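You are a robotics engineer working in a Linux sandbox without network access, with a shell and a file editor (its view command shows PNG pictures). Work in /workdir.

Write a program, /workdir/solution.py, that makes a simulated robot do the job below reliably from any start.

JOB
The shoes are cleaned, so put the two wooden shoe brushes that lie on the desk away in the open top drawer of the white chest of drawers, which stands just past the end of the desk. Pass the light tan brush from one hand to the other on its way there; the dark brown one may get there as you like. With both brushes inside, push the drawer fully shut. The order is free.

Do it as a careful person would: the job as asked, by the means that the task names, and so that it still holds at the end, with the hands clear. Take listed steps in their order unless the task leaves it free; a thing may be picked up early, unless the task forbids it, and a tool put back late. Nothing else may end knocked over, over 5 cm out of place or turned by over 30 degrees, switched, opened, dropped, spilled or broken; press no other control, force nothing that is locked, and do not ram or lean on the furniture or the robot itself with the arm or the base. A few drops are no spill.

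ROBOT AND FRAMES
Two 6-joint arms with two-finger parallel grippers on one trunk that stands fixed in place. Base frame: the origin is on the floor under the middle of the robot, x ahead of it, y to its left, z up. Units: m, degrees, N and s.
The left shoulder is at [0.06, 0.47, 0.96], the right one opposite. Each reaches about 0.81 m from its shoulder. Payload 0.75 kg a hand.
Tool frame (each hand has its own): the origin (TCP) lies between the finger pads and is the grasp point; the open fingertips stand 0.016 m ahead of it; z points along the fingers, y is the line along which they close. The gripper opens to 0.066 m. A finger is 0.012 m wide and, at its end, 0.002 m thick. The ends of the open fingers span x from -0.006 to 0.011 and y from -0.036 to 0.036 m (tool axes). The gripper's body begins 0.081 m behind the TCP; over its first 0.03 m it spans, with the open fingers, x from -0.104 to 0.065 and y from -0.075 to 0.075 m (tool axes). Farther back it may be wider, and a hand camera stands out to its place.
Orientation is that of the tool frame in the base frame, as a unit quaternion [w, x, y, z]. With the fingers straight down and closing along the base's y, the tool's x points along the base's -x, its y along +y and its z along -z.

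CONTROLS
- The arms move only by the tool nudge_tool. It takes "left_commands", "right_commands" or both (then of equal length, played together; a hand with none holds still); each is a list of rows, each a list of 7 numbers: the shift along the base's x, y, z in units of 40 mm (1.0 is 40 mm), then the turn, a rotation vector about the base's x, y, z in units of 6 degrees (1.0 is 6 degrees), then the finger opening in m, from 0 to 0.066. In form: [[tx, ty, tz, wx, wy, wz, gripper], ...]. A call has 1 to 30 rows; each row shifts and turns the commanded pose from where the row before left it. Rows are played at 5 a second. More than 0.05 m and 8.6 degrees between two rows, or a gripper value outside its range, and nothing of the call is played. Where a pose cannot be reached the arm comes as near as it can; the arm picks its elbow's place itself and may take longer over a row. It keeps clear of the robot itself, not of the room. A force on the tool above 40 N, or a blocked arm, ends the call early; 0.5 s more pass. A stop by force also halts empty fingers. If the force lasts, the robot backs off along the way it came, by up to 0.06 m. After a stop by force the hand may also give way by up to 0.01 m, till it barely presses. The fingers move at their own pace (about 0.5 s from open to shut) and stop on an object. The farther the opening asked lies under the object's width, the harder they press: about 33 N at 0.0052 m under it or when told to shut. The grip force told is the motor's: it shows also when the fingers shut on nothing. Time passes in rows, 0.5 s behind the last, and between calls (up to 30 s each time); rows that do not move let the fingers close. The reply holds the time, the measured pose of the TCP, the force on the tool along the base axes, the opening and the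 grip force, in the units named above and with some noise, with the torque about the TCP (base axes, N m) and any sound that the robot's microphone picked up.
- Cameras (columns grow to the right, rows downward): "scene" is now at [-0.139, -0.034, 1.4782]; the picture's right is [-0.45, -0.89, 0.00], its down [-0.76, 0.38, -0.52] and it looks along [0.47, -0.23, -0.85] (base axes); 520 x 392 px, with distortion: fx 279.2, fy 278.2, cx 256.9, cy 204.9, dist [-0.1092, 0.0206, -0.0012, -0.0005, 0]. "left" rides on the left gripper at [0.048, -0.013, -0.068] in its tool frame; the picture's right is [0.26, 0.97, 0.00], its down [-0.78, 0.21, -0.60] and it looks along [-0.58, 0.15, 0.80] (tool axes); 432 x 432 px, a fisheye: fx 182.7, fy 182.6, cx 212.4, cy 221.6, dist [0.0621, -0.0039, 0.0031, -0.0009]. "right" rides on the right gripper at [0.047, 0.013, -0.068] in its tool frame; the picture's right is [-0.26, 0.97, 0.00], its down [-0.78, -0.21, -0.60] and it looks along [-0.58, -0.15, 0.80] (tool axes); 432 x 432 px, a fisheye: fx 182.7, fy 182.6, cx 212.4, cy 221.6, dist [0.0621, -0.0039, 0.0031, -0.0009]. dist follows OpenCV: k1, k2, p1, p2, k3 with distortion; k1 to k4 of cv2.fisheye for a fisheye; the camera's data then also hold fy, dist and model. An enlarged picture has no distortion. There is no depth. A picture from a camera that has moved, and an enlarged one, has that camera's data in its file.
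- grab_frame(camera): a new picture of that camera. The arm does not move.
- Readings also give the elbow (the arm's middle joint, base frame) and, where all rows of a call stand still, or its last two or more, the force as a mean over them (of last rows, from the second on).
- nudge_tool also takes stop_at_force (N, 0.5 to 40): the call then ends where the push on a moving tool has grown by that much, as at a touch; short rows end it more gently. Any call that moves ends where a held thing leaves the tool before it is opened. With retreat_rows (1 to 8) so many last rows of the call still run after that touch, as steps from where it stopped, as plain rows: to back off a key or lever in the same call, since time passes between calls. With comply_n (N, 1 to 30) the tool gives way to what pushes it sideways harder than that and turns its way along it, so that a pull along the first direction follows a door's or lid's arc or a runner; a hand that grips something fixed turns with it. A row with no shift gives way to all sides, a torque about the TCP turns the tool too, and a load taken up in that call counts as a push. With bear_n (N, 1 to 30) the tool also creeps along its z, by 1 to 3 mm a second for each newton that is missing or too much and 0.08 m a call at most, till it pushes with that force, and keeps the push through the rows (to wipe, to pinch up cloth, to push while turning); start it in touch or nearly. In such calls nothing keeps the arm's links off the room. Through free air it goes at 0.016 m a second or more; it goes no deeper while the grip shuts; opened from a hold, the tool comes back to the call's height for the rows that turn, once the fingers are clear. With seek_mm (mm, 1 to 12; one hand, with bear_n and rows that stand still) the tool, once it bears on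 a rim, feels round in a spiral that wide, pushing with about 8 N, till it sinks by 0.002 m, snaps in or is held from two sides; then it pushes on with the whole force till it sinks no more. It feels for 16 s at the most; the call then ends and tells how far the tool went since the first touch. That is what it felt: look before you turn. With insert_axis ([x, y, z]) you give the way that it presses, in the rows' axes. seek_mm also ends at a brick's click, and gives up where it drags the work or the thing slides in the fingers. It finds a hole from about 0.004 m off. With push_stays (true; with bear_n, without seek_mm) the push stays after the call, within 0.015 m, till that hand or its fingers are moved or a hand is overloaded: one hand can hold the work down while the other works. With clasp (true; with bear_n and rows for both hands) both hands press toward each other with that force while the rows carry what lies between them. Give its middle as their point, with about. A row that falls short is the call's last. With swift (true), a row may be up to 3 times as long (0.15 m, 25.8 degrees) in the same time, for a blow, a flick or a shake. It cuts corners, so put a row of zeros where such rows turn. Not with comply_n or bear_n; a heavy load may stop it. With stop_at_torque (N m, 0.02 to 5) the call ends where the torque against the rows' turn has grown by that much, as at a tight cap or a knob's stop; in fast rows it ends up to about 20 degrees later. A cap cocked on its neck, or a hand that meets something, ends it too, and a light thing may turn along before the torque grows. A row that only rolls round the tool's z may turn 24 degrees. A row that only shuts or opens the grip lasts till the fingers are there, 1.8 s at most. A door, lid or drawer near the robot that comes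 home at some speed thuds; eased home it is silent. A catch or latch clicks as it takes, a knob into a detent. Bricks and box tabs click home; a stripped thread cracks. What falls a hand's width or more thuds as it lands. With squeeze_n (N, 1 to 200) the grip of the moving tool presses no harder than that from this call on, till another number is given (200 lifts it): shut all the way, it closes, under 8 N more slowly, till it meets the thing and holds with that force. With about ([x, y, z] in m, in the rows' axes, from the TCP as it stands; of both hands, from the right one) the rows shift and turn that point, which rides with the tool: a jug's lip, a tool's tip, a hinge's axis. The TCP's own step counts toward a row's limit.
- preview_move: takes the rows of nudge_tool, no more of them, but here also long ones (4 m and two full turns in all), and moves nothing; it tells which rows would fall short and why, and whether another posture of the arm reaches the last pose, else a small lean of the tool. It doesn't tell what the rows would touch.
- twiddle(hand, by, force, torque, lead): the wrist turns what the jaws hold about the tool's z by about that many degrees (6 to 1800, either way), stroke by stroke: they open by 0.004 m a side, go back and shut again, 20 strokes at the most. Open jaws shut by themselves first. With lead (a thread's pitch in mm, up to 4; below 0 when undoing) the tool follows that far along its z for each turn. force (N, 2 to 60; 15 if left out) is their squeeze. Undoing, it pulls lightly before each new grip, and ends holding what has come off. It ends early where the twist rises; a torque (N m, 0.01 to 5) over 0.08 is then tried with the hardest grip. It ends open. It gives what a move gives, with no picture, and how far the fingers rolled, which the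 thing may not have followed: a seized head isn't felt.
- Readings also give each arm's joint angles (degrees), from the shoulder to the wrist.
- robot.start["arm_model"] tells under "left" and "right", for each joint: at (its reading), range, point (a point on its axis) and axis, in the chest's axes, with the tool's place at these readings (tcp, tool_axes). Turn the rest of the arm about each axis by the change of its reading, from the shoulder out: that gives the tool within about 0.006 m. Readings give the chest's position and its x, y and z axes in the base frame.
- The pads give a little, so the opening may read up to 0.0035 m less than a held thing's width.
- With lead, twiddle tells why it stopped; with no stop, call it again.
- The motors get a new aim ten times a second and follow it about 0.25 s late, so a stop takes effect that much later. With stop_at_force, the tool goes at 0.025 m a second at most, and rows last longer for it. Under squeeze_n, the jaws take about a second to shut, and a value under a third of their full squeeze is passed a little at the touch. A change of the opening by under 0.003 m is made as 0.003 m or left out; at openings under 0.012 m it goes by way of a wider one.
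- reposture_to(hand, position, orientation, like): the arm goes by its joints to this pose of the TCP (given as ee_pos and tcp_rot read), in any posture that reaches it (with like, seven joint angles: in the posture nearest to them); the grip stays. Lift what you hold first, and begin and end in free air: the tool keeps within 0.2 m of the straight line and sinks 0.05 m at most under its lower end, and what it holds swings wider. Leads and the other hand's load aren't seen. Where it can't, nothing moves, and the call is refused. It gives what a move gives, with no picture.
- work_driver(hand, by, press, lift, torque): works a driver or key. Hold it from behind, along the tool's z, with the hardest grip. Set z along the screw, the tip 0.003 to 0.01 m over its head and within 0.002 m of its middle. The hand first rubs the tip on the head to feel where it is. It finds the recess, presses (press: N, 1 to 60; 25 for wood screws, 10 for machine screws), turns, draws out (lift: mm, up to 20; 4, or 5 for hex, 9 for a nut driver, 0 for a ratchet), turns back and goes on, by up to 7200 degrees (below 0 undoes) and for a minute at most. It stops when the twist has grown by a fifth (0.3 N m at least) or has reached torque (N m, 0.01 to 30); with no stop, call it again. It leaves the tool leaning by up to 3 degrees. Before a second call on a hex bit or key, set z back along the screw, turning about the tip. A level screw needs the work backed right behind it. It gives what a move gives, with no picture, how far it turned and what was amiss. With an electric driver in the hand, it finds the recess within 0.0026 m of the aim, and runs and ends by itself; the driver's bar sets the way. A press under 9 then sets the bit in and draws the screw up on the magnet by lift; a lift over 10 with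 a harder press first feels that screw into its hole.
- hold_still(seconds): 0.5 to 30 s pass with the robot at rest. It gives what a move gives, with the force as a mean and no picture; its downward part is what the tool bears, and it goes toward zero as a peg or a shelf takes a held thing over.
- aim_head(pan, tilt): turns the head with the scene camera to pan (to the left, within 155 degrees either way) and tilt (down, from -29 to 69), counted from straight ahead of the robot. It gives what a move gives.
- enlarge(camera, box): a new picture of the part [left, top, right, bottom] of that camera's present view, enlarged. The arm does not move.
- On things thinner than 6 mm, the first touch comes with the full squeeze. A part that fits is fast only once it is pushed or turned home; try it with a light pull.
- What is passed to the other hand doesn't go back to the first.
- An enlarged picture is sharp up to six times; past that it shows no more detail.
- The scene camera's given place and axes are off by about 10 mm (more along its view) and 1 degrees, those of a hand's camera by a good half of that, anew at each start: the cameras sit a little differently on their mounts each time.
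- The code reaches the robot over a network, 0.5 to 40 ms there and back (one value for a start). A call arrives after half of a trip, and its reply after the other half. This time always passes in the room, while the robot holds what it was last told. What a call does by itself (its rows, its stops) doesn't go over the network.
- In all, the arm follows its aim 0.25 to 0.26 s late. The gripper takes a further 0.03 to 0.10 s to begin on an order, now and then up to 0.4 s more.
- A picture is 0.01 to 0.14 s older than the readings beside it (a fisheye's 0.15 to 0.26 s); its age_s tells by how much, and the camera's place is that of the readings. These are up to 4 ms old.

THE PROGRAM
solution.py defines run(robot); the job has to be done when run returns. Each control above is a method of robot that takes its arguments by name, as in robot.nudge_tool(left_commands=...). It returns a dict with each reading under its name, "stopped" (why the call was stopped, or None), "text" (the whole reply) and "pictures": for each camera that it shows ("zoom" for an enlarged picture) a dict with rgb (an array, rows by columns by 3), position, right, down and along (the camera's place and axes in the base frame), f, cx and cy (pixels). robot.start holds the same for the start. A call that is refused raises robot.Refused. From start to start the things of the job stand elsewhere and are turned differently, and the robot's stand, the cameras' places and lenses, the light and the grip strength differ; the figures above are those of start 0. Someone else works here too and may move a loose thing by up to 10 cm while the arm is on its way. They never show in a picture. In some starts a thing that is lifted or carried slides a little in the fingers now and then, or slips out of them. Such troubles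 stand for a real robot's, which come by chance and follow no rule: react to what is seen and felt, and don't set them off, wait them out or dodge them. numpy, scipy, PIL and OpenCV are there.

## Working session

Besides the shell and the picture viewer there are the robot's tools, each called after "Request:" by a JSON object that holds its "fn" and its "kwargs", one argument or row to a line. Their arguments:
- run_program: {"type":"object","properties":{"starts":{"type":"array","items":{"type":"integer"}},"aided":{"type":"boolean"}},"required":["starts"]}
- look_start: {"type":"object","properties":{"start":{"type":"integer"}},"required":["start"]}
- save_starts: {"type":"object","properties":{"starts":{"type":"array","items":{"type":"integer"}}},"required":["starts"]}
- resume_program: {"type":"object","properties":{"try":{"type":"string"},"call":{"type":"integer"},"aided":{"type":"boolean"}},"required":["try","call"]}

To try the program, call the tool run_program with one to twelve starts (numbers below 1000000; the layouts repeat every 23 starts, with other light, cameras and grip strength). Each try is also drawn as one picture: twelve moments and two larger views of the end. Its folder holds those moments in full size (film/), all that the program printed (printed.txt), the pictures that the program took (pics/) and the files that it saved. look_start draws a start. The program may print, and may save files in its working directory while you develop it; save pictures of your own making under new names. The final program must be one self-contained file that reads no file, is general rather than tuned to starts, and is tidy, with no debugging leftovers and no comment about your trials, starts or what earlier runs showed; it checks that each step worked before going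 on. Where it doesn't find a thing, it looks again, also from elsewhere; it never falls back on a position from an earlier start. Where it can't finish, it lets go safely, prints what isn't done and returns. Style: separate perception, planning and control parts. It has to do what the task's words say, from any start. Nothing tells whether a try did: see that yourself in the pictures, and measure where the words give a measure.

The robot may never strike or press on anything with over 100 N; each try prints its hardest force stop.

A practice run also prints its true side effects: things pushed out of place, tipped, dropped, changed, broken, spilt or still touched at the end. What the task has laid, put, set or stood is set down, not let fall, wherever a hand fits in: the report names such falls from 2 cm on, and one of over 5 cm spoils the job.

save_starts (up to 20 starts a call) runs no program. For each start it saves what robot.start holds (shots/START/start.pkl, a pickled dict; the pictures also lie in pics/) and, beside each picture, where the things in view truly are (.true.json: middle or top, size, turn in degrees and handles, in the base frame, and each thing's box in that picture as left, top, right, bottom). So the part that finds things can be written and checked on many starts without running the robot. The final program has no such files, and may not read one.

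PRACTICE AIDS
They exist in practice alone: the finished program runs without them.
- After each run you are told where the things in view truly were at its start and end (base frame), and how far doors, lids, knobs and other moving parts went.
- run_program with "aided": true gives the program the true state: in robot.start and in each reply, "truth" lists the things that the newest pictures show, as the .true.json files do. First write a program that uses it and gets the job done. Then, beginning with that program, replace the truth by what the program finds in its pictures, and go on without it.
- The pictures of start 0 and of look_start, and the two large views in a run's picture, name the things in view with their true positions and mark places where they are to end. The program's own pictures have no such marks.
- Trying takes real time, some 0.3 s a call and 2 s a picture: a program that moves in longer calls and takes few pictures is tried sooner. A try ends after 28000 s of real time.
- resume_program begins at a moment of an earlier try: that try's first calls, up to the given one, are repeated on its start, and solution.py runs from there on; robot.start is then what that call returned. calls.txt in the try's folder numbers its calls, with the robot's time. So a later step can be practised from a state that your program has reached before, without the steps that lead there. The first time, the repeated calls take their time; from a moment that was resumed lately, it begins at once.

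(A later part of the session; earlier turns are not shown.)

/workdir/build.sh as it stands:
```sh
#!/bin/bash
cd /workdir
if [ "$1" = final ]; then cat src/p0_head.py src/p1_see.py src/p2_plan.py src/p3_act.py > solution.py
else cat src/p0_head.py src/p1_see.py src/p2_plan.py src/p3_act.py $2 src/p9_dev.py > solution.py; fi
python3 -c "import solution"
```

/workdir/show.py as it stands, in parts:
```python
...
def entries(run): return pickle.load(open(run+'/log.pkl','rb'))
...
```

Request:
{"fn": "run_program", "kwargs": {
  "starts": [300,301,302,303,304,305,307,311,313,314,318,319]
}}

```text
start 300: the program ran to its end; ended at 229 s after 155 calls; force stops 1, the hardest at 40 N; side effects: none; picture: runs/029_start300/film.png
truly, at the start (base frame, m): horsehair buffing brush middle [0.691, -0.339, 0.768], turned 134.0 degrees; top chest drawer inside top [0.11, -0.851, 0.692], turned 180.0 degrees; crepe suede brush middle [0.587, 0.586, 0.766], turned -68.0 degrees; top chest drawer middle [0.11, -0.791, 0.723], slid to 0.2 (shut 0.0, open 0.343)
truly, at the end (base frame, m): crepe suede brush middle [0.106, -0.959, 0.708], turned 1.0 degrees; top chest drawer middle [0.11, -0.991, 0.723], slid to -0.0 (shut 0.0, open 0.343)
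truly, parts that move: top chest drawer slides from 0 (shut) to 343 (open) mm: 200 at the start, 0 to 231 on the way, -0 at the end; desk lamp switch slides from 0 (shut) to 2 (open) mm: -0 at the start, -0 to -0 on the way, -0 at the end; lint roller drum turns from 0 (shut) to 360 (open) degrees: 0 at the start, 0 to 0 on the way, 0 at the end; second chest drawer slides from 0 (shut) to 343 (open) mm: 0 at the start, 0 to 0 on the way, 0 at the end; third chest drawer slides from 0 (shut) to 343 (open) mm: 0 at the start, 0 to 0 on the way, 0 at the end
Setback: stopped in row 1 (right hand): the force on the tool passed its limit at 40 N (the readings are from after the stop); the commanded pose is now the measured one
Both brushes are in the drawer and it is shut.

start 301: the program ran to its end; ended at 206 s after 128 calls; force stops 0; side effects: none; picture: runs/029_start301/film.png
truly, at the start (base frame, m): horsehair buffing brush middle [0.49, -0.375, 0.768], turned -77.0 degrees; top chest drawer inside top [0.01, -0.901, 0.692], turned 180.0 degrees; crepe suede brush middle [0.659, 0.386, 0.766], turned -61.0 degrees; top chest drawer middle [0.01, -0.841, 0.723], slid to 0.2 (shut 0.0, open 0.343); lint roller middle [0.568, 0.133, 0.776], turned 0.0 degrees; high-necked striped top middle [0.621, -0.12, 0.765], its own corners (two of the hem, then the upper outer ends) [[0.805, -0.271, 0.752], [0.528, -0.25, 0.756], [0.68, -0.3, 0.759], [0.557, -0.299, 0.757]], the middle of its top edge [0.619, -0.275, 0.76], 33% lying open; lint roller drum middle [0.625, 0.133, 0.776], turned to 0.0 degrees (shut 0.0, open 360.0)
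truly, at the end (base frame, m): crepe suede brush middle [0.045, -1.011, 0.708], turned -1.0 degrees; top chest drawer middle [0.01, -1.041, 0.723], slid to -0.0 (shut 0.0, open 0.343)
truly, parts that move: top chest drawer slides from 0 (shut) to 343 (open) mm: 200 at the start, -0 to 228.8 on the way, -0 at the end; lint roller drum turns from 0 (shut) to 360 (open) degrees: 0 at the start, 0 to 0 on the way, 0 at the end; desk lamp switch slides from 0 (shut) to 2 (open) mm: -0 at the start, -0 to -0 on the way, -0 at the end; second chest drawer slides from 0 (shut) to 343 (open) mm: 0 at the start, 0 to 0 on the way, 0 at the end; third chest drawer slides from 0 (shut) to 343 (open) mm: 0 at the start, 0 to 0 on the way, 0 at the end
Both brushes are in the drawer and it is shut.

start 302: the program ran to its end; ended at 191 s after 125 calls; force stops 0; side effects: none; picture: runs/029_start302/film.png
truly, at the start (base frame, m): horsehair buffing brush middle [0.62, -0.309, 0.768], turned 143.0 degrees; top chest drawer inside top [0.06, -0.851, 0.692], turned 180.0 degrees; crepe suede brush middle [0.596, 0.445, 0.766], turned -144.0 degrees; top chest drawer middle [0.06, -0.791, 0.723], slid to 0.2 (shut 0.0, open 0.343); lint roller middle [0.618, 0.183, 0.776], turned 0.0 degrees
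truly, at the end (base frame, m): crepe suede brush middle [0.104, -0.959, 0.708], turned 178.0 degrees; top chest drawer middle [0.06, -0.991, 0.723], slid to -0.0 (shut 0.0, open 0.343)
truly, parts that move: top chest drawer slides from 0 (shut) to 343 (open) mm: 200 at the start, -0 to 227.1 on the way, -0 at the end; desk lamp switch slides from 0 (shut) to 2 (open) mm: -0 at the start, -0 to -0 on the way, -0 at the end; lint roller drum turns from 0 (shut) to 360 (open) degrees: 0 at the start, 0 to 0 on the way, 0 at the end; second chest drawer slides from 0 (shut) to 343 (open) mm: 0 at the start, 0 to 0 on the way, 0 at the end; third chest drawer slides from 0 (shut) to 343 (open) mm: 0 at the start, 0 to 0 on the way, 0 at the end
Both brushes are in the drawer and it is shut.

start 303: the program ran to its end; ended at 202 s after 130 calls; force stops 0; side effects: none; picture: runs/029_start303/film.png
truly, at the start (base frame, m): horsehair buffing brush middle [0.714, -0.345, 0.768], turned -30.0 degrees; top chest drawer inside top [0.11, -0.851, 0.692], turned 180.0 degrees; crepe suede brush middle [0.731, 0.541, 0.766], turned -133.0 degrees; top chest drawer middle [0.11, -0.791, 0.723], slid to 0.2 (shut 0.0, open 0.343)
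truly, at the end (base frame, m): crepe suede brush middle [0.158, -0.958, 0.708], turned 179.0 degrees; top chest drawer middle [0.11, -0.991, 0.723], slid to -0.0 (shut 0.0, open 0.343)
truly, parts that move: top chest drawer slides from 0 (shut) to 343 (open) mm: 200 at the start, -0 to 228.4 on the way, -0 at the end; desk lamp switch slides from 0 (shut) to 2 (open) mm: -0 at the start, -0 to -0 on the way, -0 at the end; lint roller drum turns from 0 (shut) to 360 (open) degrees: 0 at the start, 0 to 0 on the way, 0 at the end; second chest drawer slides from 0 (shut) to 343 (open) mm: 0 at the start, 0 to 0 on the way, 0 at the end
Both brushes are in the drawer and it is shut.

start 304: the program ran to its end; ended at 195 s after 126 calls; force stops 0; side effects: none; picture: runs/029_start304/film.png
truly, at the start (base frame, m): horsehair buffing brush middle [0.638, -0.338, 0.768], turned 94.0 degrees; top chest drawer inside top [0.06, -0.851, 0.692], turned 180.0 degrees; crepe suede brush middle [0.696, 0.476, 0.766], turned 145.0 degrees; top chest drawer middle [0.06, -0.791, 0.723], slid to 0.2 (shut 0.0, open 0.343); lint roller middle [0.618, 0.183, 0.776], turned 0.0 degrees
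truly, at the end (base frame, m): crepe suede brush middle [0.104, -0.962, 0.708], turned -180.0 degrees; top chest drawer middle [0.06, -0.991, 0.723], slid to -0.0 (shut 0.0, open 0.343)
truly, parts that move: top chest drawer slides from 0 (shut) to 343 (open) mm: 200 at the start, -0 to 231.2 on the way, -0 at the end; desk lamp switch slides from 0 (shut) to 2 (open) mm: -0 at the start, -0 to -0 on the way, -0 at the end; lint roller drum turns from 0 (shut) to 360 (open) degrees: 0 at the start, 0 to 0 on the way, 0 at the end; second chest drawer slides from 0 (shut) to 343 (open) mm: 0 at the start, 0 to 0 on the way, 0 at the end
Both brushes are in the drawer and it is shut.

start 305: the program ran to its end; ended at 202 s after 132 calls; force stops 0; side effects: none; picture: runs/029_start305/film.png
truly, at the start (base frame, m): horsehair buffing brush middle [0.566, -0.424, 0.768], turned -4.0 degrees; top chest drawer inside top [0.01, -0.901, 0.692], turned 180.0 degrees; crepe suede brush middle [0.587, 0.513, 0.766], turned 139.0 degrees; top chest drawer middle [0.01, -0.841, 0.723], slid to 0.2 (shut 0.0, open 0.343); lint roller middle [0.568, 0.133, 0.776], turned 0.0 degrees; high-necked striped top middle [0.621, -0.12, 0.765], its own corners (two of the hem, then the upper outer ends) [[0.805, -0.271, 0.752], [0.528, -0.25, 0.756], [0.68, -0.3, 0.759], [0.557, -0.299, 0.757]], the middle of its top edge [0.619, -0.275, 0.76], 33% lying open; lint roller drum middle [0.625, 0.133, 0.776], turned to 0.0 degrees (shut 0.0, open 360.0)
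truly, at the end (base frame, m): crepe suede brush middle [0.057, -1.015, 0.708], turned -180.0 degrees; top chest drawer middle [0.01, -1.041, 0.723], slid to -0.0 (shut 0.0, open 0.343)
truly, parts that move: top chest drawer slides from 0 (shut) to 343 (open) mm: 200 at the start, -0 to 233.3 on the way, -0 at the end; lint roller drum turns from 0 (shut) to 360 (open) degrees: 0 at the start, 0 to 0 on the way, 0 at the end; desk lamp switch slides from 0 (shut) to 2 (open) mm: -0 at the start, -0 to -0 on the way, -0 at the end; second chest drawer slides from 0 (shut) to 343 (open) mm: 0 at the start, 0 to 0 on the way, 0 at the end
Both brushes are in the drawer and it is shut.

start 307: the program ran to its end; ended at 202 s after 138 calls; force stops 0; side effects: none; picture: runs/029_start307/film.png
truly, at the start (base frame, m): horsehair buffing brush middle [0.704, -0.312, 0.768], turned -140.0 degrees; top chest drawer inside top [0.16, -0.851, 0.692], turned 180.0 degrees; crepe suede brush middle [0.756, 0.565, 0.766], turned 170.0 degrees; top chest drawer middle [0.16, -0.791, 0.723], slid to 0.2 (shut 0.0, open 0.343)
truly, at the end (base frame, m): crepe suede brush middle [0.207, -0.963, 0.708], turned -179.0 degrees; top chest drawer middle [0.16, -0.991, 0.723], slid to -0.0 (shut 0.0, open 0.343)
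truly, parts that move: top chest drawer slides from 0 (shut) to 343 (open) mm: 200 at the start, -0 to 232.1 on the way, -0 at the end; desk lamp switch slides from 0 (shut) to 2 (open) mm: -0 at the start, -0 to -0 on the way, -0 at the end; second chest drawer slides from 0 (shut) to 343 (open) mm: 0 at the start, 0 to 0 on the way, 0 at the end; lint roller drum turns from 0 (shut) to 360 (open) degrees: 0 at the start, 0 to 0 on the way, 0 at the end
Both brushes are in the drawer and it is shut.

start 311: the program ran to its end; ended at 229 s after 154 calls; force stops 0; side effects: none; picture: runs/029_start311/film.png
truly, at the start (base frame, m): horsehair buffing brush middle [0.735, -0.35, 0.768], turned -102.0 degrees; top chest drawer inside top [0.11, -0.851, 0.692], turned 180.0 degrees; crepe suede brush middle [0.59, 0.586, 0.766], turned -90.0 degrees; top chest drawer middle [0.11, -0.791, 0.723], slid to 0.2 (shut 0.0, open 0.343)
truly, at the end (base frame, m): crepe suede brush middle [0.1, -0.957, 0.708], turned 178.0 degrees; top chest drawer middle [0.11, -0.991, 0.723], slid to -0.0 (shut 0.0, open 0.343)
truly, parts that move: top chest drawer slides from 0 (shut) to 343 (open) mm: 200 at the start, -0 to 233.1 on the way, -0 at the end; desk lamp switch slides from 0 (shut) to 2 (open) mm: -0 at the start, -0 to -0 on the way, -0 at the end; lint roller drum turns from 0 (shut) to 360 (open) degrees: 0 at the start, 0 to 0 on the way, 0 at the end; second chest drawer slides from 0 (shut) to 343 (open) mm: 0 at the start, 0 to 0 on the way, 0 at the end; third chest drawer slides from 0 (shut) to 343 (open) mm: 0 at the start, 0 to 0 on the way, 0 at the end
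Both brushes are in the drawer and it is shut.

start 313: the program ran to its end; ended at 226 s after 152 calls; force stops 0; side effects: none; picture: runs/029_start313/film.png
truly, at the start (base frame, m): horsehair buffing brush middle [0.687, -0.411, 0.768], turned 40.0 degrees; top chest drawer inside top [0.11, -0.951, 0.692], turned 180.0 degrees; crepe suede brush middle [0.724, 0.346, 0.766], turned 58.0 degrees; top chest drawer middle [0.11, -0.891, 0.723], slid to 0.2 (shut 0.0, open 0.343); lint roller middle [0.668, 0.083, 0.776], turned 0.0 degrees
truly, at the end (base frame, m): crepe suede brush middle [0.156, -1.063, 0.708], turned 0.0 degrees; top chest drawer middle [0.11, -1.091, 0.723], slid to -0.0 (shut 0.0, open 0.343)
truly, parts that move: top chest drawer slides from 0 (shut) to 343 (open) mm: 200 at the start, -0 to 231.5 on the way, -0 at the end; desk lamp switch slides from 0 (shut) to 2 (open) mm: -0 at the start, -0 to -0 on the way, -0 at the end; second chest drawer slides from 0 (shut) to 343 (open) mm: 0 at the start, 0 to 0 on the way, 0 at the end; lint roller drum turns from 0 (shut) to 360 (open) degrees: 0 at the start, 0 to 0 on the way, 0 at the end
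Both brushes are in the drawer and it is shut.

start 314: the program ran to its end; ended at 269 s after 181 calls; force stops 0; side effects: none; picture: runs/029_start314/film.png
truly, at the start (base frame, m): horsehair buffing brush middle [0.688, -0.348, 0.768], turned 109.0 degrees; top chest drawer inside top [0.06, -0.851, 0.692], turned 180.0 degrees; crepe suede brush middle [0.609, 0.51, 0.766], turned 131.0 degrees; top chest drawer middle [0.06, -0.791, 0.723], slid to 0.2 (shut 0.0, open 0.343); lint roller middle [0.618, 0.183, 0.776], turned 0.0 degrees
truly, at the end (base frame, m): crepe suede brush middle [0.108, -0.958, 0.708], turned 179.0 degrees; top chest drawer middle [0.06, -0.991, 0.723], slid to -0.0 (shut 0.0, open 0.343)
truly, parts that move: top chest drawer slides from 0 (shut) to 343 (open) mm: 200 at the start, -0 to 228.9 on the way, -0 at the end; desk lamp switch slides from 0 (shut) to 2 (open) mm: -0 at the start, -0 to -0 on the way, -0 at the end; spray bottle trigger turns from 0 (shut) to 20 (open) degrees: -0 at the start, -0 to -0 on the way, -0 at the end; second chest drawer slides from 0 (shut) to 343 (open) mm: 0 at the start, 0 to 0 on the way, 0 at the end; lint roller drum turns from 0 (shut) to 360 (open) degrees: 0 at the start, 0 to 0 on the way, 0 at the end
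Setback: stopped in row 9 (left hand): the held thing left the tool; the commanded pose is now the measured one
Both brushes are in the drawer and it is shut.

start 318: the program ran to its end; ended at 242 s after 171 calls; force stops 0; side effects: none; picture: runs/029_start318/film.png
truly, at the start (base frame, m): horsehair buffing brush middle [0.729, -0.409, 0.768], turned 160.0 degrees; top chest drawer inside top [0.11, -0.901, 0.692], turned 180.0 degrees; crepe suede brush middle [0.742, 0.513, 0.766], turned -74.0 degrees; top chest drawer middle [0.11, -0.841, 0.723], slid to 0.2 (shut 0.0, open 0.343)
truly, at the end (base frame, m): crepe suede brush middle [0.155, -1.018, 0.708], turned 5.0 degrees; top chest drawer middle [0.11, -1.041, 0.723], slid to -0.0 (shut 0.0, open 0.343)
truly, parts that move: top chest drawer slides from 0 (shut) to 343 (open) mm: 200 at the start, -0 to 230.5 on the way, -0 at the end; desk lamp switch slides from 0 (shut) to 2 (open) mm: -0 at the start, -0 to -0 on the way, -0 at the end; lint roller drum turns from 0 (shut) to 360 (open) degrees: 0 at the start, 0 to 0 on the way, 0 at the end; second chest drawer slides from 0 (shut) to 343 (open) mm: 0 at the start, 0 to 0 on the way, 0 at the end
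Setback: the dark brown brush has been moved
Both brushes are in the drawer and it is shut.

start 319: the program ran to its end; ended at 201 s after 130 calls; force stops 0; side effects: none; picture: runs/029_start319/film.png
truly, at the start (base frame, m): horsehair buffing brush middle [0.668, -0.33, 0.768], turned 67.0 degrees; top chest drawer inside top [0.06, -0.851, 0.692], turned 180.0 degrees; crepe suede brush middle [0.661, 0.464, 0.766], turned 90.0 degrees; top chest drawer middle [0.06, -0.791, 0.723], slid to 0.2 (shut 0.0, open 0.343); lint roller middle [0.618, 0.183, 0.776], turned 0.0 degrees
truly, at the end (base frame, m): crepe suede brush middle [0.1, -0.954, 0.708], turned 178.0 degrees; top chest drawer middle [0.06, -0.991, 0.723], slid to -0.0 (shut 0.0, open 0.343)
truly, parts that move: top chest drawer slides from 0 (shut) to 343 (open) mm: 200 at the start, -0 to 226.4 on the way, -0 at the end; desk lamp switch slides from 0 (shut) to 2 (open) mm: -0 at the start, -0 to -0 on the way, -0 at the end; lint roller drum turns from 0 (shut) to 360 (open) degrees: 0 at the start, 0 to 0 on the way, 0 at the end; second chest drawer slides from 0 (shut) to 343 (open) mm: 0 at the start, 0 to 0 on the way, 0 at the end; third chest drawer slides from 0 (shut) to 343 (open) mm: 0 at the start, 0 to 0 on the way, 0 at the end
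Both brushes are in the drawer and it is shut.
```

```bash
cd /workdir && ls runs/029_start300 runs/029_start300/film && ls runs/029_start300/pics | tail -12 && cat up.py && tail -25 runs/029_start300/calls.txt | cut -c1-160
```

```text
runs/029_start300:
calls.txt
film
film.png
pics
printed.txt
solution.py

runs/029_start300/film:
00_0s.png
01_14s.png
02_31s.png
03_44s.png
04_60s.png
05_77s.png
06_97s.png
07_109s.png
08_137s.png
09_165s.png
10_204s.png
11_229s.png
134_right.json
134_right.png
140_right.json
140_right.png
143_right.json
143_right.png
151_right.json
151_right.png
163_right.json
163_right.png
168_right.json
168_right.png
"""python3 up.py run side cols scale n n n : hand pictures of an unlogged run, with the tool pose"""
import sys, json, pickle, glob
from ev import *
from solution import *
run,side,cols,scale=sys.argv[1],sys.argv[2],int(sys.argv[3]),float(sys.argv[4])
s=pickle.load(open('shots/0/start.pkl','rb'))
mount=tool_pose(s,side).inverse()@View(s['pictures'][side]).pose
m=ArmModel(side); ims=[]
for n in sys.argv[5:]:
    f=f'runs/{run}/pics/{int(n):03d}_{side}'
    p=json.load(open(f+'.json')); p['rgb']=cv2.imread(f+'.png')[...,::-1].copy()
    v=View(p); T=v.pose@mount.inverse(); im=v.rgb[...,::-1].copy()
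    y=T.R[:,1]; roll=np.degrees(np.arcsin(y[2]))
    txt=f'{n} tcp{(T.p*1000).round().astype(int)} head{heading_of(y)-90:.0f} roll{roll:.0f} tilt{np.degrees(np.arccos(-T.R[2,2])):.0f} q{m.inverse(T).round().astype(int)}'
    b=DARK if side=='right' else TAN
    seen=find_lying(v,b,DESK_Z,on_desk,False)
    if seen: draw(v,b,seen.pose,im); txt+=f' seen{(seen.pose.p*1000).round().astype(int)} h{seen.heading:.0f} s{seen.score:.2f}'
    print(txt); cv2.putText(im,n,(2,14),0,0.5,(0,255,0),1); ims.append(im)
mont(ims,cols,'v/a.png',scale)
131 175.7 s nudge_tool
132 176.6 s nudge_tool
133 177.9 s nudge_tool
134 179.0 s nudge_tool
135 181.7 s nudge_tool
136 183.2 s nudge_tool
137 184.2 s hold_still
138 184.2 s grab_frame
139 191.1 s nudge_tool
140 195.8 s nudge_tool
141 196.8 s hold_still
142 196.8 s grab_frame
143 198.3 s nudge_tool
144 199.8 s nudge_tool
145 200.9 s nudge_tool
146 204.2 s nudge_tool
147 210.8 s nudge_tool
148 212.0 s nudge_tool
149 213.4 s nudge_tool
150 215.3 s nudge_tool
151 216.8 s nudge_tool
152 217.7 s nudge_tool
153 218.6 s nudge_tool
154 224.3 s nudge_tool
155 228.6 s nudge_tool
```

View /workdir/runs/029_start314/film.png

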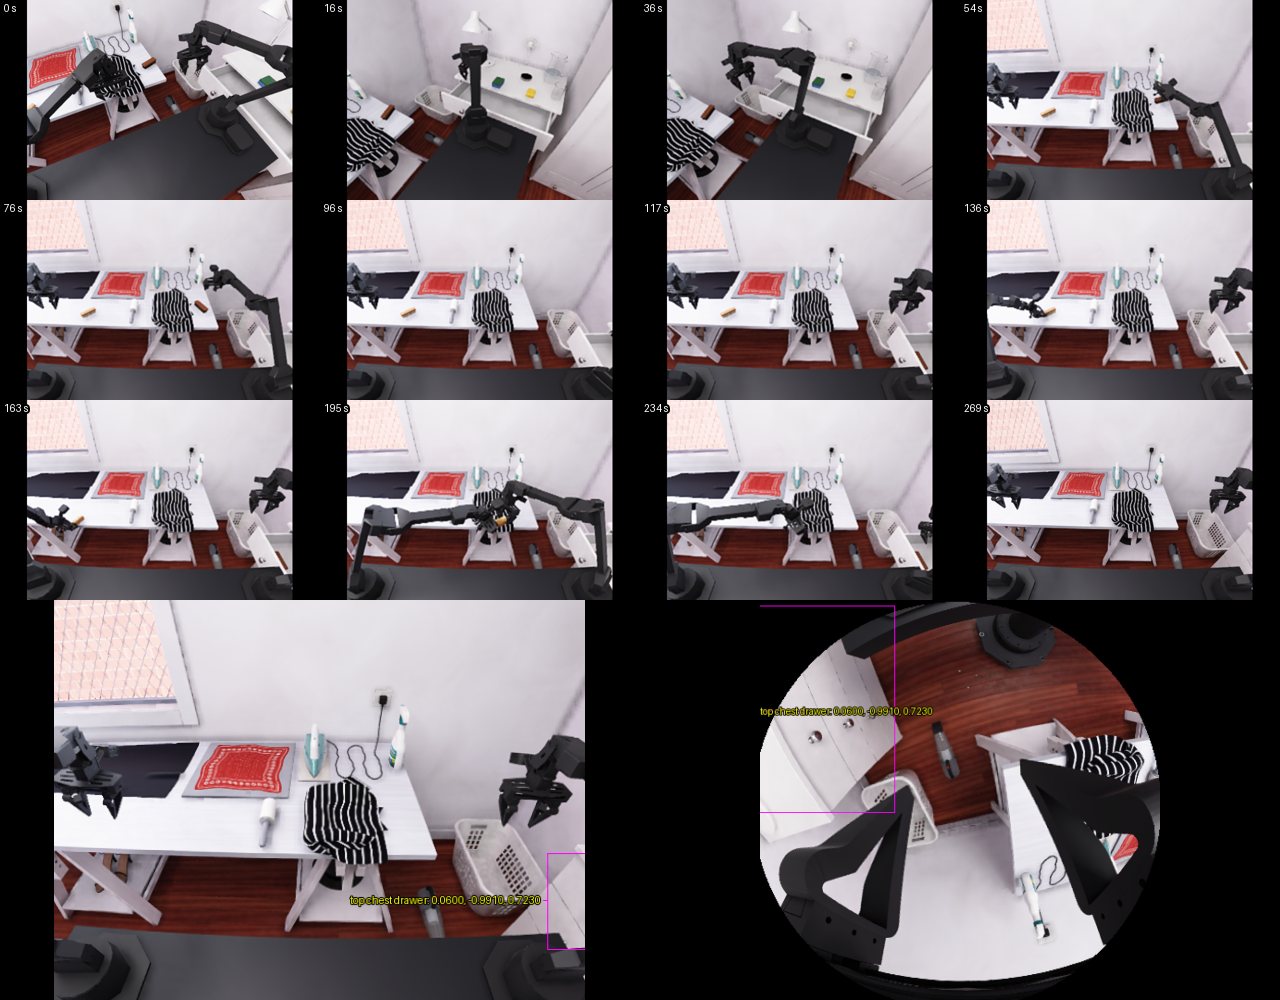

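```bash
cd /workdir && cat > last.py <<'EOF'
"""python3 last.py glob k : k-th last right picture of each unlogged run"""
import sys, glob, cv2, numpy as np
pat,k,out=sys.argv[1],int(sys.argv[2]),sys.argv[3]
ims=[]
for r in sorted(glob.glob('runs/'+pat)):
    f=sorted(glob.glob(r+'/pics/*_right.png'))[-k]
    im=cv2.imread(f); cv2.putText(im,r[5:]+' '+f[-13:-10],(2,18),0,0.6,(0,255,0),2); ims.append(cv2.resize(im,(360,360)))
while len(ims)%4: ims.append(np.zeros_like(ims[0]))
cv2.imwrite(out,np.vstack([np.hstack(ims[i:i+4]) for i in range(0,len(ims),4)]))
EOF
python3 last.py '029*' 2 v/a.png; python3 last.py '029*' 4 v/b.png
```

```text
(no output)
```

View /workdir/v/a.png

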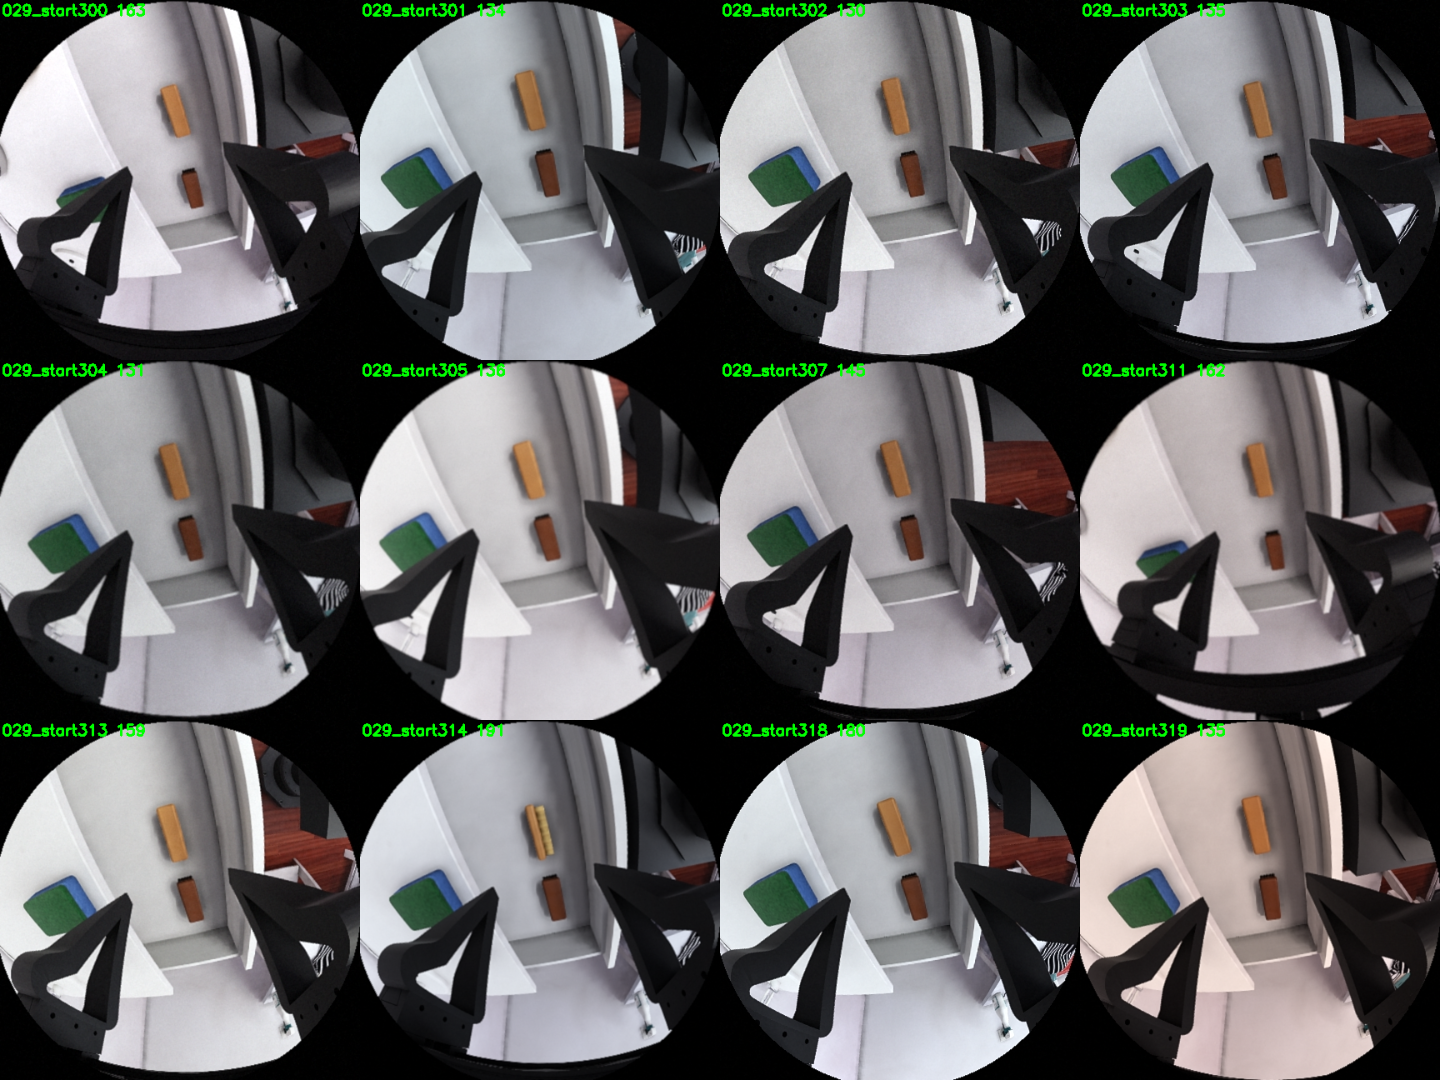

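View /workdir/v/b.png

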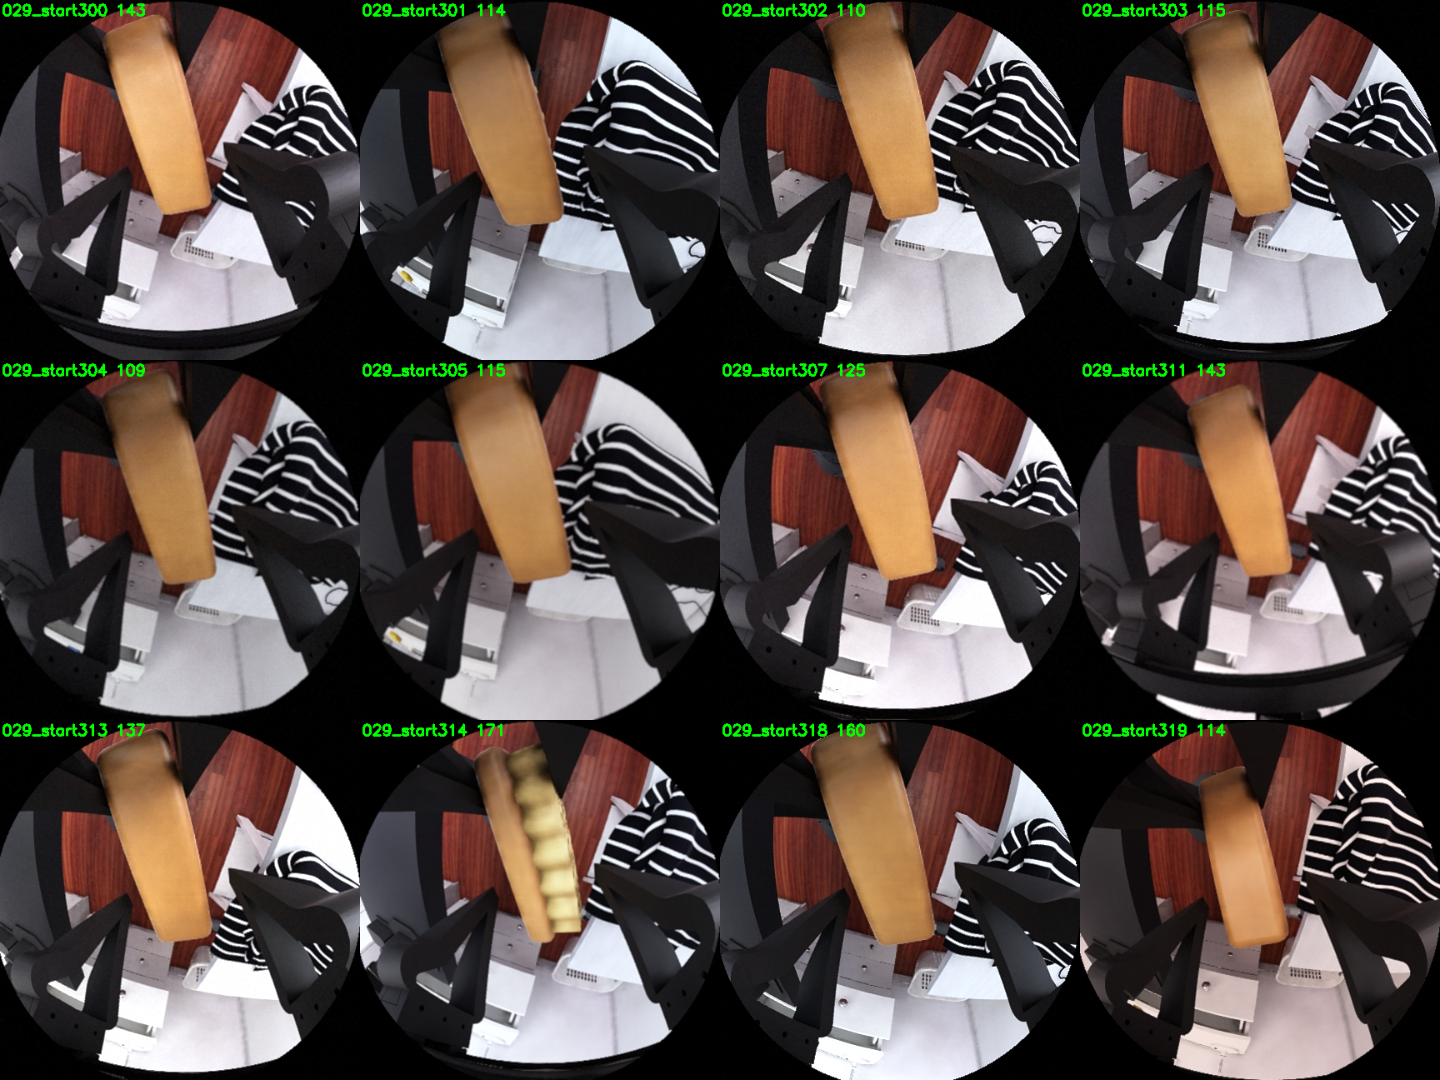

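```bash
cd /workdir && cat src/p9_dev.py tl.py && sed -n 20,60p runs/029_start300/calls.txt | tr '\n' ';' && ./build.sh
```

```text
class _Logged:
    def __init__(self, robot):
        self._r = robot; self.start = robot.start; self.Refused = robot.Refused; self.log = [('start:', robot.start)]
    def __getattr__(self, name):
        def f(**kw):
            import sys
            fr = sys._getframe(1); names = []
            while fr and len(names) < 9:
                names.append(fr.f_code.co_name); fr = fr.f_back
            r = getattr(self._r, name)(**kw)
            names = [n for n in names if n not in ('call', 'follow', 'persist', 'carry_out', 'run', '<module>', 'put_away')]
            e = dict(r); e['kw'] = kw
            self.log.append((name + ':' + '<'.join(names[:3]), e)); return r
        return f
_run = run
def run(robot):
    import pickle
    L = _Logged(robot)
    def spy(name):
        fn = globals()[name]
        def g(*a, **k):
            out = fn(*a, **k)
            L.log[-1][1].setdefault('found', []).append((name, None if out is None else (tuple(out.pose), tuple(out.brush) if hasattr(out, 'brush') else out.opening, out[2]), tuple(a[0].pose)))
            return out
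        globals()[name] = g
    for n in ('find_lying', 'find_near', 'find_held', 'find_chest'): spy(n)
    try: _run(L)
    finally: pickle.dump(L.log, open('log.pkl', 'wb'))
"""python3 tl.py run a b name : moves with the true place of one brush"""
from show import *
run,a,b,name=sys.argv[1],int(sys.argv[2]),int(sys.argv[3]),sys.argv[4]
side='right' if name=='horse' else 'left'
if len(sys.argv)>5: side=sys.argv[5]
for i,(tag,r) in enumerate(entries('runs/'+run)):
    if not a<=i<=b or side+'_commands' not in r.get('kw',{}): continue
    rows=np.array(r['kw'][side+'_commands']); t=[t for t in r.get('truth',[]) if t['name'].startswith(name)]
    print(i,tag.split(':')[1][:22],(rows[:,:3].sum(0)*40).round().astype(int),(np.array(r[side+'_ee_pos'])*1000).round().astype(int),'o%.0f'%(r[side+'_opening']*1000),np.round(r[side+'_contact_force']).astype(int),
      *[((np.array(x['centre'])*1000).round().astype(int).tolist(),x['yaw'],x['tilt']) for x in t],(r['stopped'] or '')[:40])
20 26.4 s nudge_tool;21 27.4 s hold_still;22 27.4 s grab_frame;23 30.7 s nudge_tool;24 32.4 s aim_head;25 33.4 s hold_still;26 33.4 s grab_frame;27 37.6 s nudge_tool;28 38.6 s hold_still;29 38.6 s grab_frame;30 43.2 s nudge_tool;31 44.2 s hold_still;32 44.2 s grab_frame;33 45.1 s nudge_tool;34 45.9 s nudge_tool;35 46.9 s hold_still;36 46.9 s grab_frame;37 48.2 s nudge_tool;38 48.9 s nudge_tool;39 49.6 s nudge_tool;40 50.6 s hold_still;41 50.6 s grab_frame;42 51.4 s nudge_tool;43 52.3 s nudge_tool;44 53.2 s nudge_tool;45 55.1 s nudge_tool;46 59.5 s nudge_tool;47 60.5 s hold_still;48 60.5 s grab_frame;49 65.2 s nudge_tool;50 66.2 s hold_still;51 66.2 s grab_frame;52 67.6 s nudge_tool;53 68.3 s nudge_tool;54 69.3 s hold_still;55 69.3 s grab_frame;56 71.0 s nudge_tool;57 71.7 s nudge_tool;58 72.4 s nudge_tool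;59 73.4 s hold_still;60 73.4 s grab_frame;
```

Request:
{"fn": "run_program", "kwargs": {
  "starts": [300],
  "aided": true
}}

```text
start 300: the program ran to its end; ended at 445 s after 431 calls; force stops 0; side effects: shoe brush on the floor; picture: runs/030_start300/film.png
truly, at the start (base frame, m): horsehair buffing brush middle [0.691, -0.339, 0.768], turned 134.0 degrees; top chest drawer inside top [0.11, -0.851, 0.692], turned 180.0 degrees; crepe suede brush middle [0.587, 0.586, 0.766], turned -68.0 degrees; top chest drawer middle [0.11, -0.791, 0.723], slid to 0.2 (shut 0.0, open 0.343)
truly, at the end (base frame, m): horsehair buffing brush middle [0.31, -0.736, 0.709], turned 179.0 degrees; top chest drawer inside top [0.11, -0.819, 0.692], turned 180.0 degrees; top chest drawer middle [0.11, -0.758, 0.723], slid to 0.2324 (shut 0.0, open 0.343)
truly, parts that move: top chest drawer slides from 0 (shut) to 343 (open) mm: 200 at the start, 200 to 232.4 on the way, 232.4 at the end; desk lamp switch slides from 0 (shut) to 2 (open) mm: -0 at the start, -0 to -0 on the way, -0 at the end; lint roller drum turns from 0 (shut) to 360 (open) degrees: 0 at the start, 0 to 0 on the way, 0 at the end
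Setback: stopped in row 9 (left hand): the held thing left the tool; the commanded pose is now the measured one
Setback: the light tan brush is not to be seen on the desk
Setback: the light tan brush is not to be seen on the desk
Setback: the light tan brush is not to be seen on the desk
Setback: the light tan brush is not to be seen on the desk
Setback: the light tan brush is not to be seen on the desk
Setback: the light tan brush is not to be seen on the desk
Setback: the light tan brush is not to be seen on the desk
Not done: the light tan brush is not in the drawer; the light tan brush was not passed from hand to hand; the drawer is not shut.
```

```bash
cd /workdir && python3 tl.py 030_start300 60 135 crepe left; python3 - <<'EOF'
from show import *
for i,(tag,r) in enumerate(entries('runs/030_start300')):
    if 70<=i<=110: print(i,tag,r.get('time_s'),r.get('heard',''),[ (t['name'][:6],np.round(t['centre'],3).tolist(),t['yaw'],t['tilt']) for t in r.get('truth',[]) if t['name'].startswith('crepe')], 'Lopen',r.get('left_opening'),r.get('left_grasp_force'))
EOF
```

```text
65 travel<survey<pick [ 182   66 -120] [537 583 930] o66 [-15  -4   0] ([587, 586, 766], -68.0, 0) 
68 travel<hover<pick [ 29  33 -90] [568 617 839] o66 [-19 -12   2] ([587, 586, 766], -68.0, 0) 
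71 steer<straddle<pick [  0  -7 -34] [569 614 809] o66 [3 2 5] ([587, 586, 766], -68.0, 0) 
72 steer<straddle<pick [ 0 -3 -4] [569 612 804] o66 [3 3 5] ([587, 586, 766], -68.0, 0) 
75 steer<straddle<pick [  2  -6 -37] [568 604 766] o66 [-6 -2  6] ([587, 586, 766], -68.0, 0) 
76 steer<straddle<pick [2 2 1] [570 605 765] o66 [-18  -9   7] ([587, 586, 766], -68.0, 0) 
79 fingers<pick [0 0 0] [570 605 765] o32 [-11  -5   5] ([587, 586, 767], -68.0, 2) 
80 rise<pick [ -4   0 215] [569 605 956] o0 [7 4 2] ([141, 519, 319], 0.0, 81) stopped in row 9 (left hand): the held t
82 fingers<release<recove [0 0 0] [569 605 956] o66 [6 3 1] ([-376, 497, 16], 161.0, 180) 
83 travel<survey<pick [-49 -42 -26] [520 563 923] o66 [20  5 -1] ([-376, 497, 16], 161.0, 180) 
86 travel<park<search_des [-160  -42  120] [ 365  522 1054] o66 [12  2  2] ([-376, 497, 16], 161.0, 180) 
108 travel<search_desk<sur [189 178 -60] [546 695 996] o66 [-18  -8  -4] 
111 travel<search_desk<sur [  49 -275    0] [598 424 995] o66 [0 0 4] 
114 travel<search_desk<sur [ -96 -263    0] [504 162 992] o66 [-3  3 -1] 
117 travel<park<search_des [-142  360   60] [ 366  518 1054] o66 [15  2  3] 
129 fingers<release<recove [0 0 0] [ 363  519 1055] o66 [8 0 0] 
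70 grab_frame:look<look_again<hover None  [('crepe ', [0.587, 0.586, 0.766], -68.0, 0)] Lopen None None
71 nudge_tool:steer<straddle<pick 97.6  [('crepe ', [0.587, 0.586, 0.766], -68.0, 0)] Lopen 0.0659 0.1
72 nudge_tool:steer<straddle<pick 98.3  [('crepe ', [0.587, 0.586, 0.766], -68.0, 0)] Lopen 0.0659 0.0
73 hold_still:look<look_again<straddle 99.3  [('crepe ', [0.587, 0.586, 0.766], -68.0, 0)] Lopen 0.0659 0.2
74 grab_frame:look<look_again<straddle None  [('crepe ', [0.587, 0.586, 0.766], -68.0, 0)] Lopen None None
75 nudge_tool:steer<straddle<pick 100.7  [('crepe ', [0.587, 0.586, 0.766], -68.0, 0)] Lopen 0.0659 0.0
76 nudge_tool:steer<straddle<pick 101.5  [('crepe ', [0.587, 0.586, 0.766], -68.0, 0)] Lopen 0.0659 0.2
77 hold_still:look<straddle<pick 102.5  [('crepe ', [0.587, 0.586, 0.766], -68.0, 0)] Lopen 0.0659 0.0
78 grab_frame:look<straddle<pick None  [('crepe ', [0.587, 0.586, 0.766], -68.0, 0)] Lopen None None
79 nudge_tool:fingers<pick 104.2  [('crepe ', [0.587, 0.586, 0.767], -68.0, 2)] Lopen 0.0323 21.2
80 nudge_tool:rise<pick 107.1 thud, thud [('crepe ', [0.141, 0.519, 0.319], 0.0, 81)] Lopen 0.0 16.4
81 nudge_tool:fingers<release<recover 108.0 thud, thud [('crepe ', [-0.376, 0.497, 0.016], 161.0, 180)] Lopen 0.0 17.0
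82 nudge_tool:fingers<release<recover 109.3  [('crepe ', [-0.376, 0.497, 0.016], 161.0, 180)] Lopen 0.0657 0.0
83 nudge_tool:travel<survey<pick 115.2  [('crepe ', [-0.376, 0.497, 0.016], 161.0, 180)] Lopen 0.0657 0.0
84 hold_still:look<survey<pick 116.2  [('crepe ', [-0.376, 0.497, 0.016], 161.0, 180)] Lopen 0.0657 0.1
85 grab_frame:look<survey<pick None  [('crepe ', [-0.376, 0.497, 0.016], 161.0, 180)] Lopen None None
86 nudge_tool:travel<park<search_desk 119.0  [('crepe ', [-0.376, 0.497, 0.016], 161.0, 180)] Lopen 0.0657 0.1
87 aim_head:scene_views<search_desk<survey 120.0  [('crepe ', [-0.376, 0.497, 0.016], 161.0, 180)] Lopen 0.0657 0.1
88 hold_still:scene_views<search_desk<survey 121.0  [('crepe ', [-0.376, 0.497, 0.016], 161.0, 180)] Lopen 0.0657 0.0
89 grab_frame:scene_views<search_desk<survey None  [] Lopen None None
90 enlarge:scene_views<search_desk<survey None  [] Lopen None None
91 enlarge:scene_views<search_desk<survey None  [] Lopen None None
92 enlarge:scene_views<search_desk<survey None  [] Lopen None None
93 enlarge:scene_views<search_desk<survey None  [] Lopen None None
94 aim_head:scene_views<search_desk<survey 122.5  [] Lopen 0.0657 0.0
95 hold_still:scene_views<search_desk<survey 123.5  [] Lopen 0.0657 0.0
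96 grab_frame:scene_views<search_desk<survey None  [] Lopen None None
97 enlarge:scene_views<search_desk<survey None  [] Lopen None None
98 enlarge:scene_views<search_desk<survey None  [] Lopen None None
99 enlarge:scene_views<search_desk<survey None  [] Lopen None None
100 enlarge:scene_views<search_desk<survey None  [] Lopen None None
101 aim_head:scene_views<search_desk<survey 125.3  [] Lopen 0.0657 0.0
102 hold_still:scene_views<search_desk<survey 126.3  [] Lopen 0.0657 0.0
103 grab_frame:scene_views<search_desk<survey None  [] Lopen None None
104 enlarge:scene_views<search_desk<survey None  [] Lopen None None
105 enlarge:scene_views<search_desk<survey None  [] Lopen None None
106 enlarge:scene_views<search_desk<survey None  [] Lopen None None
107 enlarge:scene_views<search_desk<survey None  [] Lopen None None
108 nudge_tool:travel<search_desk<survey 129.2  [] Lopen 0.0657 0.1
109 hold_still:look<search_desk<survey 130.2  [] Lopen 0.0657 0.2
110 grab_frame:look<search_desk<survey None  [] Lopen None None
```

```bash
cd /workdir && grep -l "left the tool\|slipped" runs/*/printed.txt | while read f; do echo $f: $(grep "left the tool\|slipped" $f | cut -c1-70 | tr '\n' '|'); done; ls -d runs/* | wc -l; sed -n 1,40p show.py
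```

```text
runs/009_start0/printed.txt: STOP stopped in row 5 (left hand): the held thing left the tool; the |
runs/009_start12/printed.txt: STOP stopped in row 4 (left hand): the held thing left the tool; the |
runs/013_start12/printed.txt: Setback: stopped in row 7 (left hand): the held thing left the tool; t|
runs/013_start20/printed.txt: Setback: stopped in row 6 (left hand): the held thing left the tool; t|
runs/020_start50/printed.txt: Setback: stopped in row 7 (left hand): the held thing left the tool; t|
runs/021_start50/printed.txt: Setback: stopped in row 1 (right hand): the held thing left the tool; |
runs/028_start202/printed.txt: Setback: stopped in row 10 (left hand): the held thing left the tool; |
runs/029_start314/printed.txt: Setback: stopped in row 9 (left hand): the held thing left the tool; t|
runs/030_start300/printed.txt: Setback: stopped in row 9 (left hand): the held thing left the tool; t|
117
"""python3 show.py run first last [cols scale] : pictures of a run with the fitted outlines; text log of calls"""
import sys
from ev import *
def entries(run): return pickle.load(open(run+'/log.pkl','rb'))
def text(run,a,b):
    known={}
    for i,(tag,r) in enumerate(entries(run)):
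        for t in r.get('truth',[]): known[t['name'][:5]]=t
        if not a<=i<=b: continue
        s=f'{i} {tag[:52]}'
        kw=r.get('kw',{})
        side='left' if 'left_commands' in kw else 'right' if 'right_commands' in kw else None
        if side:
            T=tool_pose(r,side); rows=np.array(kw[side+'_commands'])
            s+=f" {side[0]} n{len(rows)} d{(rows[:,:3].sum(0)*40).round().astype(int)} p{(T.p*1000).round().astype(int)} o{r[side+'_opening']*1000:.1f} g{r[side+'_grasp_force']:.0f} F{np.round(r[side+'_contact_force']).astype(int)} q{np.round(r[side+'_joint angles'])[3:].astype(int)}"
            if r['stopped']: s+=' STOP '+r['stopped'][:50]
        for fn,out,cam in r.get('found',[]):
            if out is None: s+=f' {fn}:None'
            elif fn=='find_chest': s+=f' chest {(out[0][0]*1000).round().astype(int)} o{out[1]:.3f} q{out[2]:.2f}'
            else:
                P=Pose(*out[0]); br=Brush(*out[1]); s+=f' {fn} {br.name[:4]} r{br.roll} {(P.p*1000).round().astype(int)} h{heading_of(P.R[:,0]):.0f} pitch{np.degrees(np.arcsin(P.R[2,0])):.0f} s{out[2]:.2f}'
                t=known.get('horse' if br.name[:4]=='dark' else 'crepe')
                if t and fn!='find_held': s+=f" T{(np.array(t['centre'])*1000).round().astype(int)} {t['yaw']:.0f}"
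        if side or r.get('found'): print(s.replace('  ',' ').replace('[ ','[').replace('  ',' ').replace('nudge_tool:','').replace('grab_frame:',''))
def pictures(run,a,b):
    out=[]; last=None
    for i,(tag,r) in enumerate(entries(run)):
        if 'left_ee_pos' in r: last=r
        if not a<=i<=b or i==0: continue
        for c,p in r.get('pictures',{}).items():
            v=View(p); im=v.rgb[...,::-1].copy()
            for fn,o,cam in r.get('found',[]):
                v.pose=Pose(*cam)
                if o is None: continue
                if fn=='find_chest': draw_chest(v,Chest(Pose(*o[0]),o[1],0),im)
                else:
                    P=Pose(*o[0])
                    if fn=='find_held' and P.p[2]<0.3: P=tool_pose(last,c)@P
                    draw(v,Brush(*o[1]),P,im)
            cv2.putText(im,f'{i} '+tag.split(':')[1][5:],(2,12),0,0.42,(0,255,0),1); out.append(im)
```

```bash
cd /workdir && python3 show.py 030_start300 66 86 3 1.0
```

```text
67 look<survey<pick find_lying ligh r0 [580 587 764] h-75 pitch-0 s0.98 T[587 586 766] -68
68 travel<hover<pick l n30 d[29 33 -90] p[568 617 839] o65.9 g0 F[-19 -12 2] q[60 39 84 -114]
70 look<look_again<hover find_lying ligh r0 [577 579 760] h106 pitch3 s0.97 T[587 586 766] -68
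71 steer<straddle<pick l n3 d[0 -7 -34] p[569 614 809] o65.9 g0 F[3 2 5] q[64 40 78 -117]
72 steer<straddle<pick l n1 d[0 -3 -4] p[569 612 804] o65.9 g0 F[3 3 5] q[64 40 77 -117]
74 look<look_again<straddle find_lying ligh r0 [579 574 760] h106 pitch2 s0.84 T[587 586 766] -68
75 steer<straddle<pick l n4 d[2 -6 -37] p[568 604 766] o65.9 g0 F[-6 -2 6] q[64 41 74 -120]
76 steer<straddle<pick l n1 d[2 2 1] p[570 605 765] o65.9 g0 F[-18 -9 7] q[64 41 74 -120]
78 look<straddle<pick find_near ligh r0 [580 573 759] h-74 pitch-4 s0.88 T[587 586 766] -68
79 fingers<pick l n2 d[0 0 0] p[570 605 765] o32.3 g21 F[-11 -5 5] q[64 41 74 -120]
80 rise<pick l n9 d[-4 0 215] p[569 605 956] o0.0 g16 F[7 4 2] q[52 40 96 -101] STOP stopped in row 9 (left hand): the held thing left 
81 fingers<release<recover r n2 d[0 0 0] p[361 -470 1048] o65.8 g0 F[2 1 4] q[104 0 87 0]
82 fingers<release<recover l n2 d[0 0 0] p[569 605 956] o65.7 g0 F[6 3 1] q[52 40 96 -101]
83 travel<survey<pick l n27 d[-49 -42 -26] p[520 563 923] o65.7 g0 F[20 5 -1] q[94 -1 56 0]
85 look<survey<pick find_lying:None
86 travel<park<search_desk l n10 d[-160 -42 120] p[365 522 1054] o65.7 g0 F[12 2 2] q[101 -1 89 -10]
```

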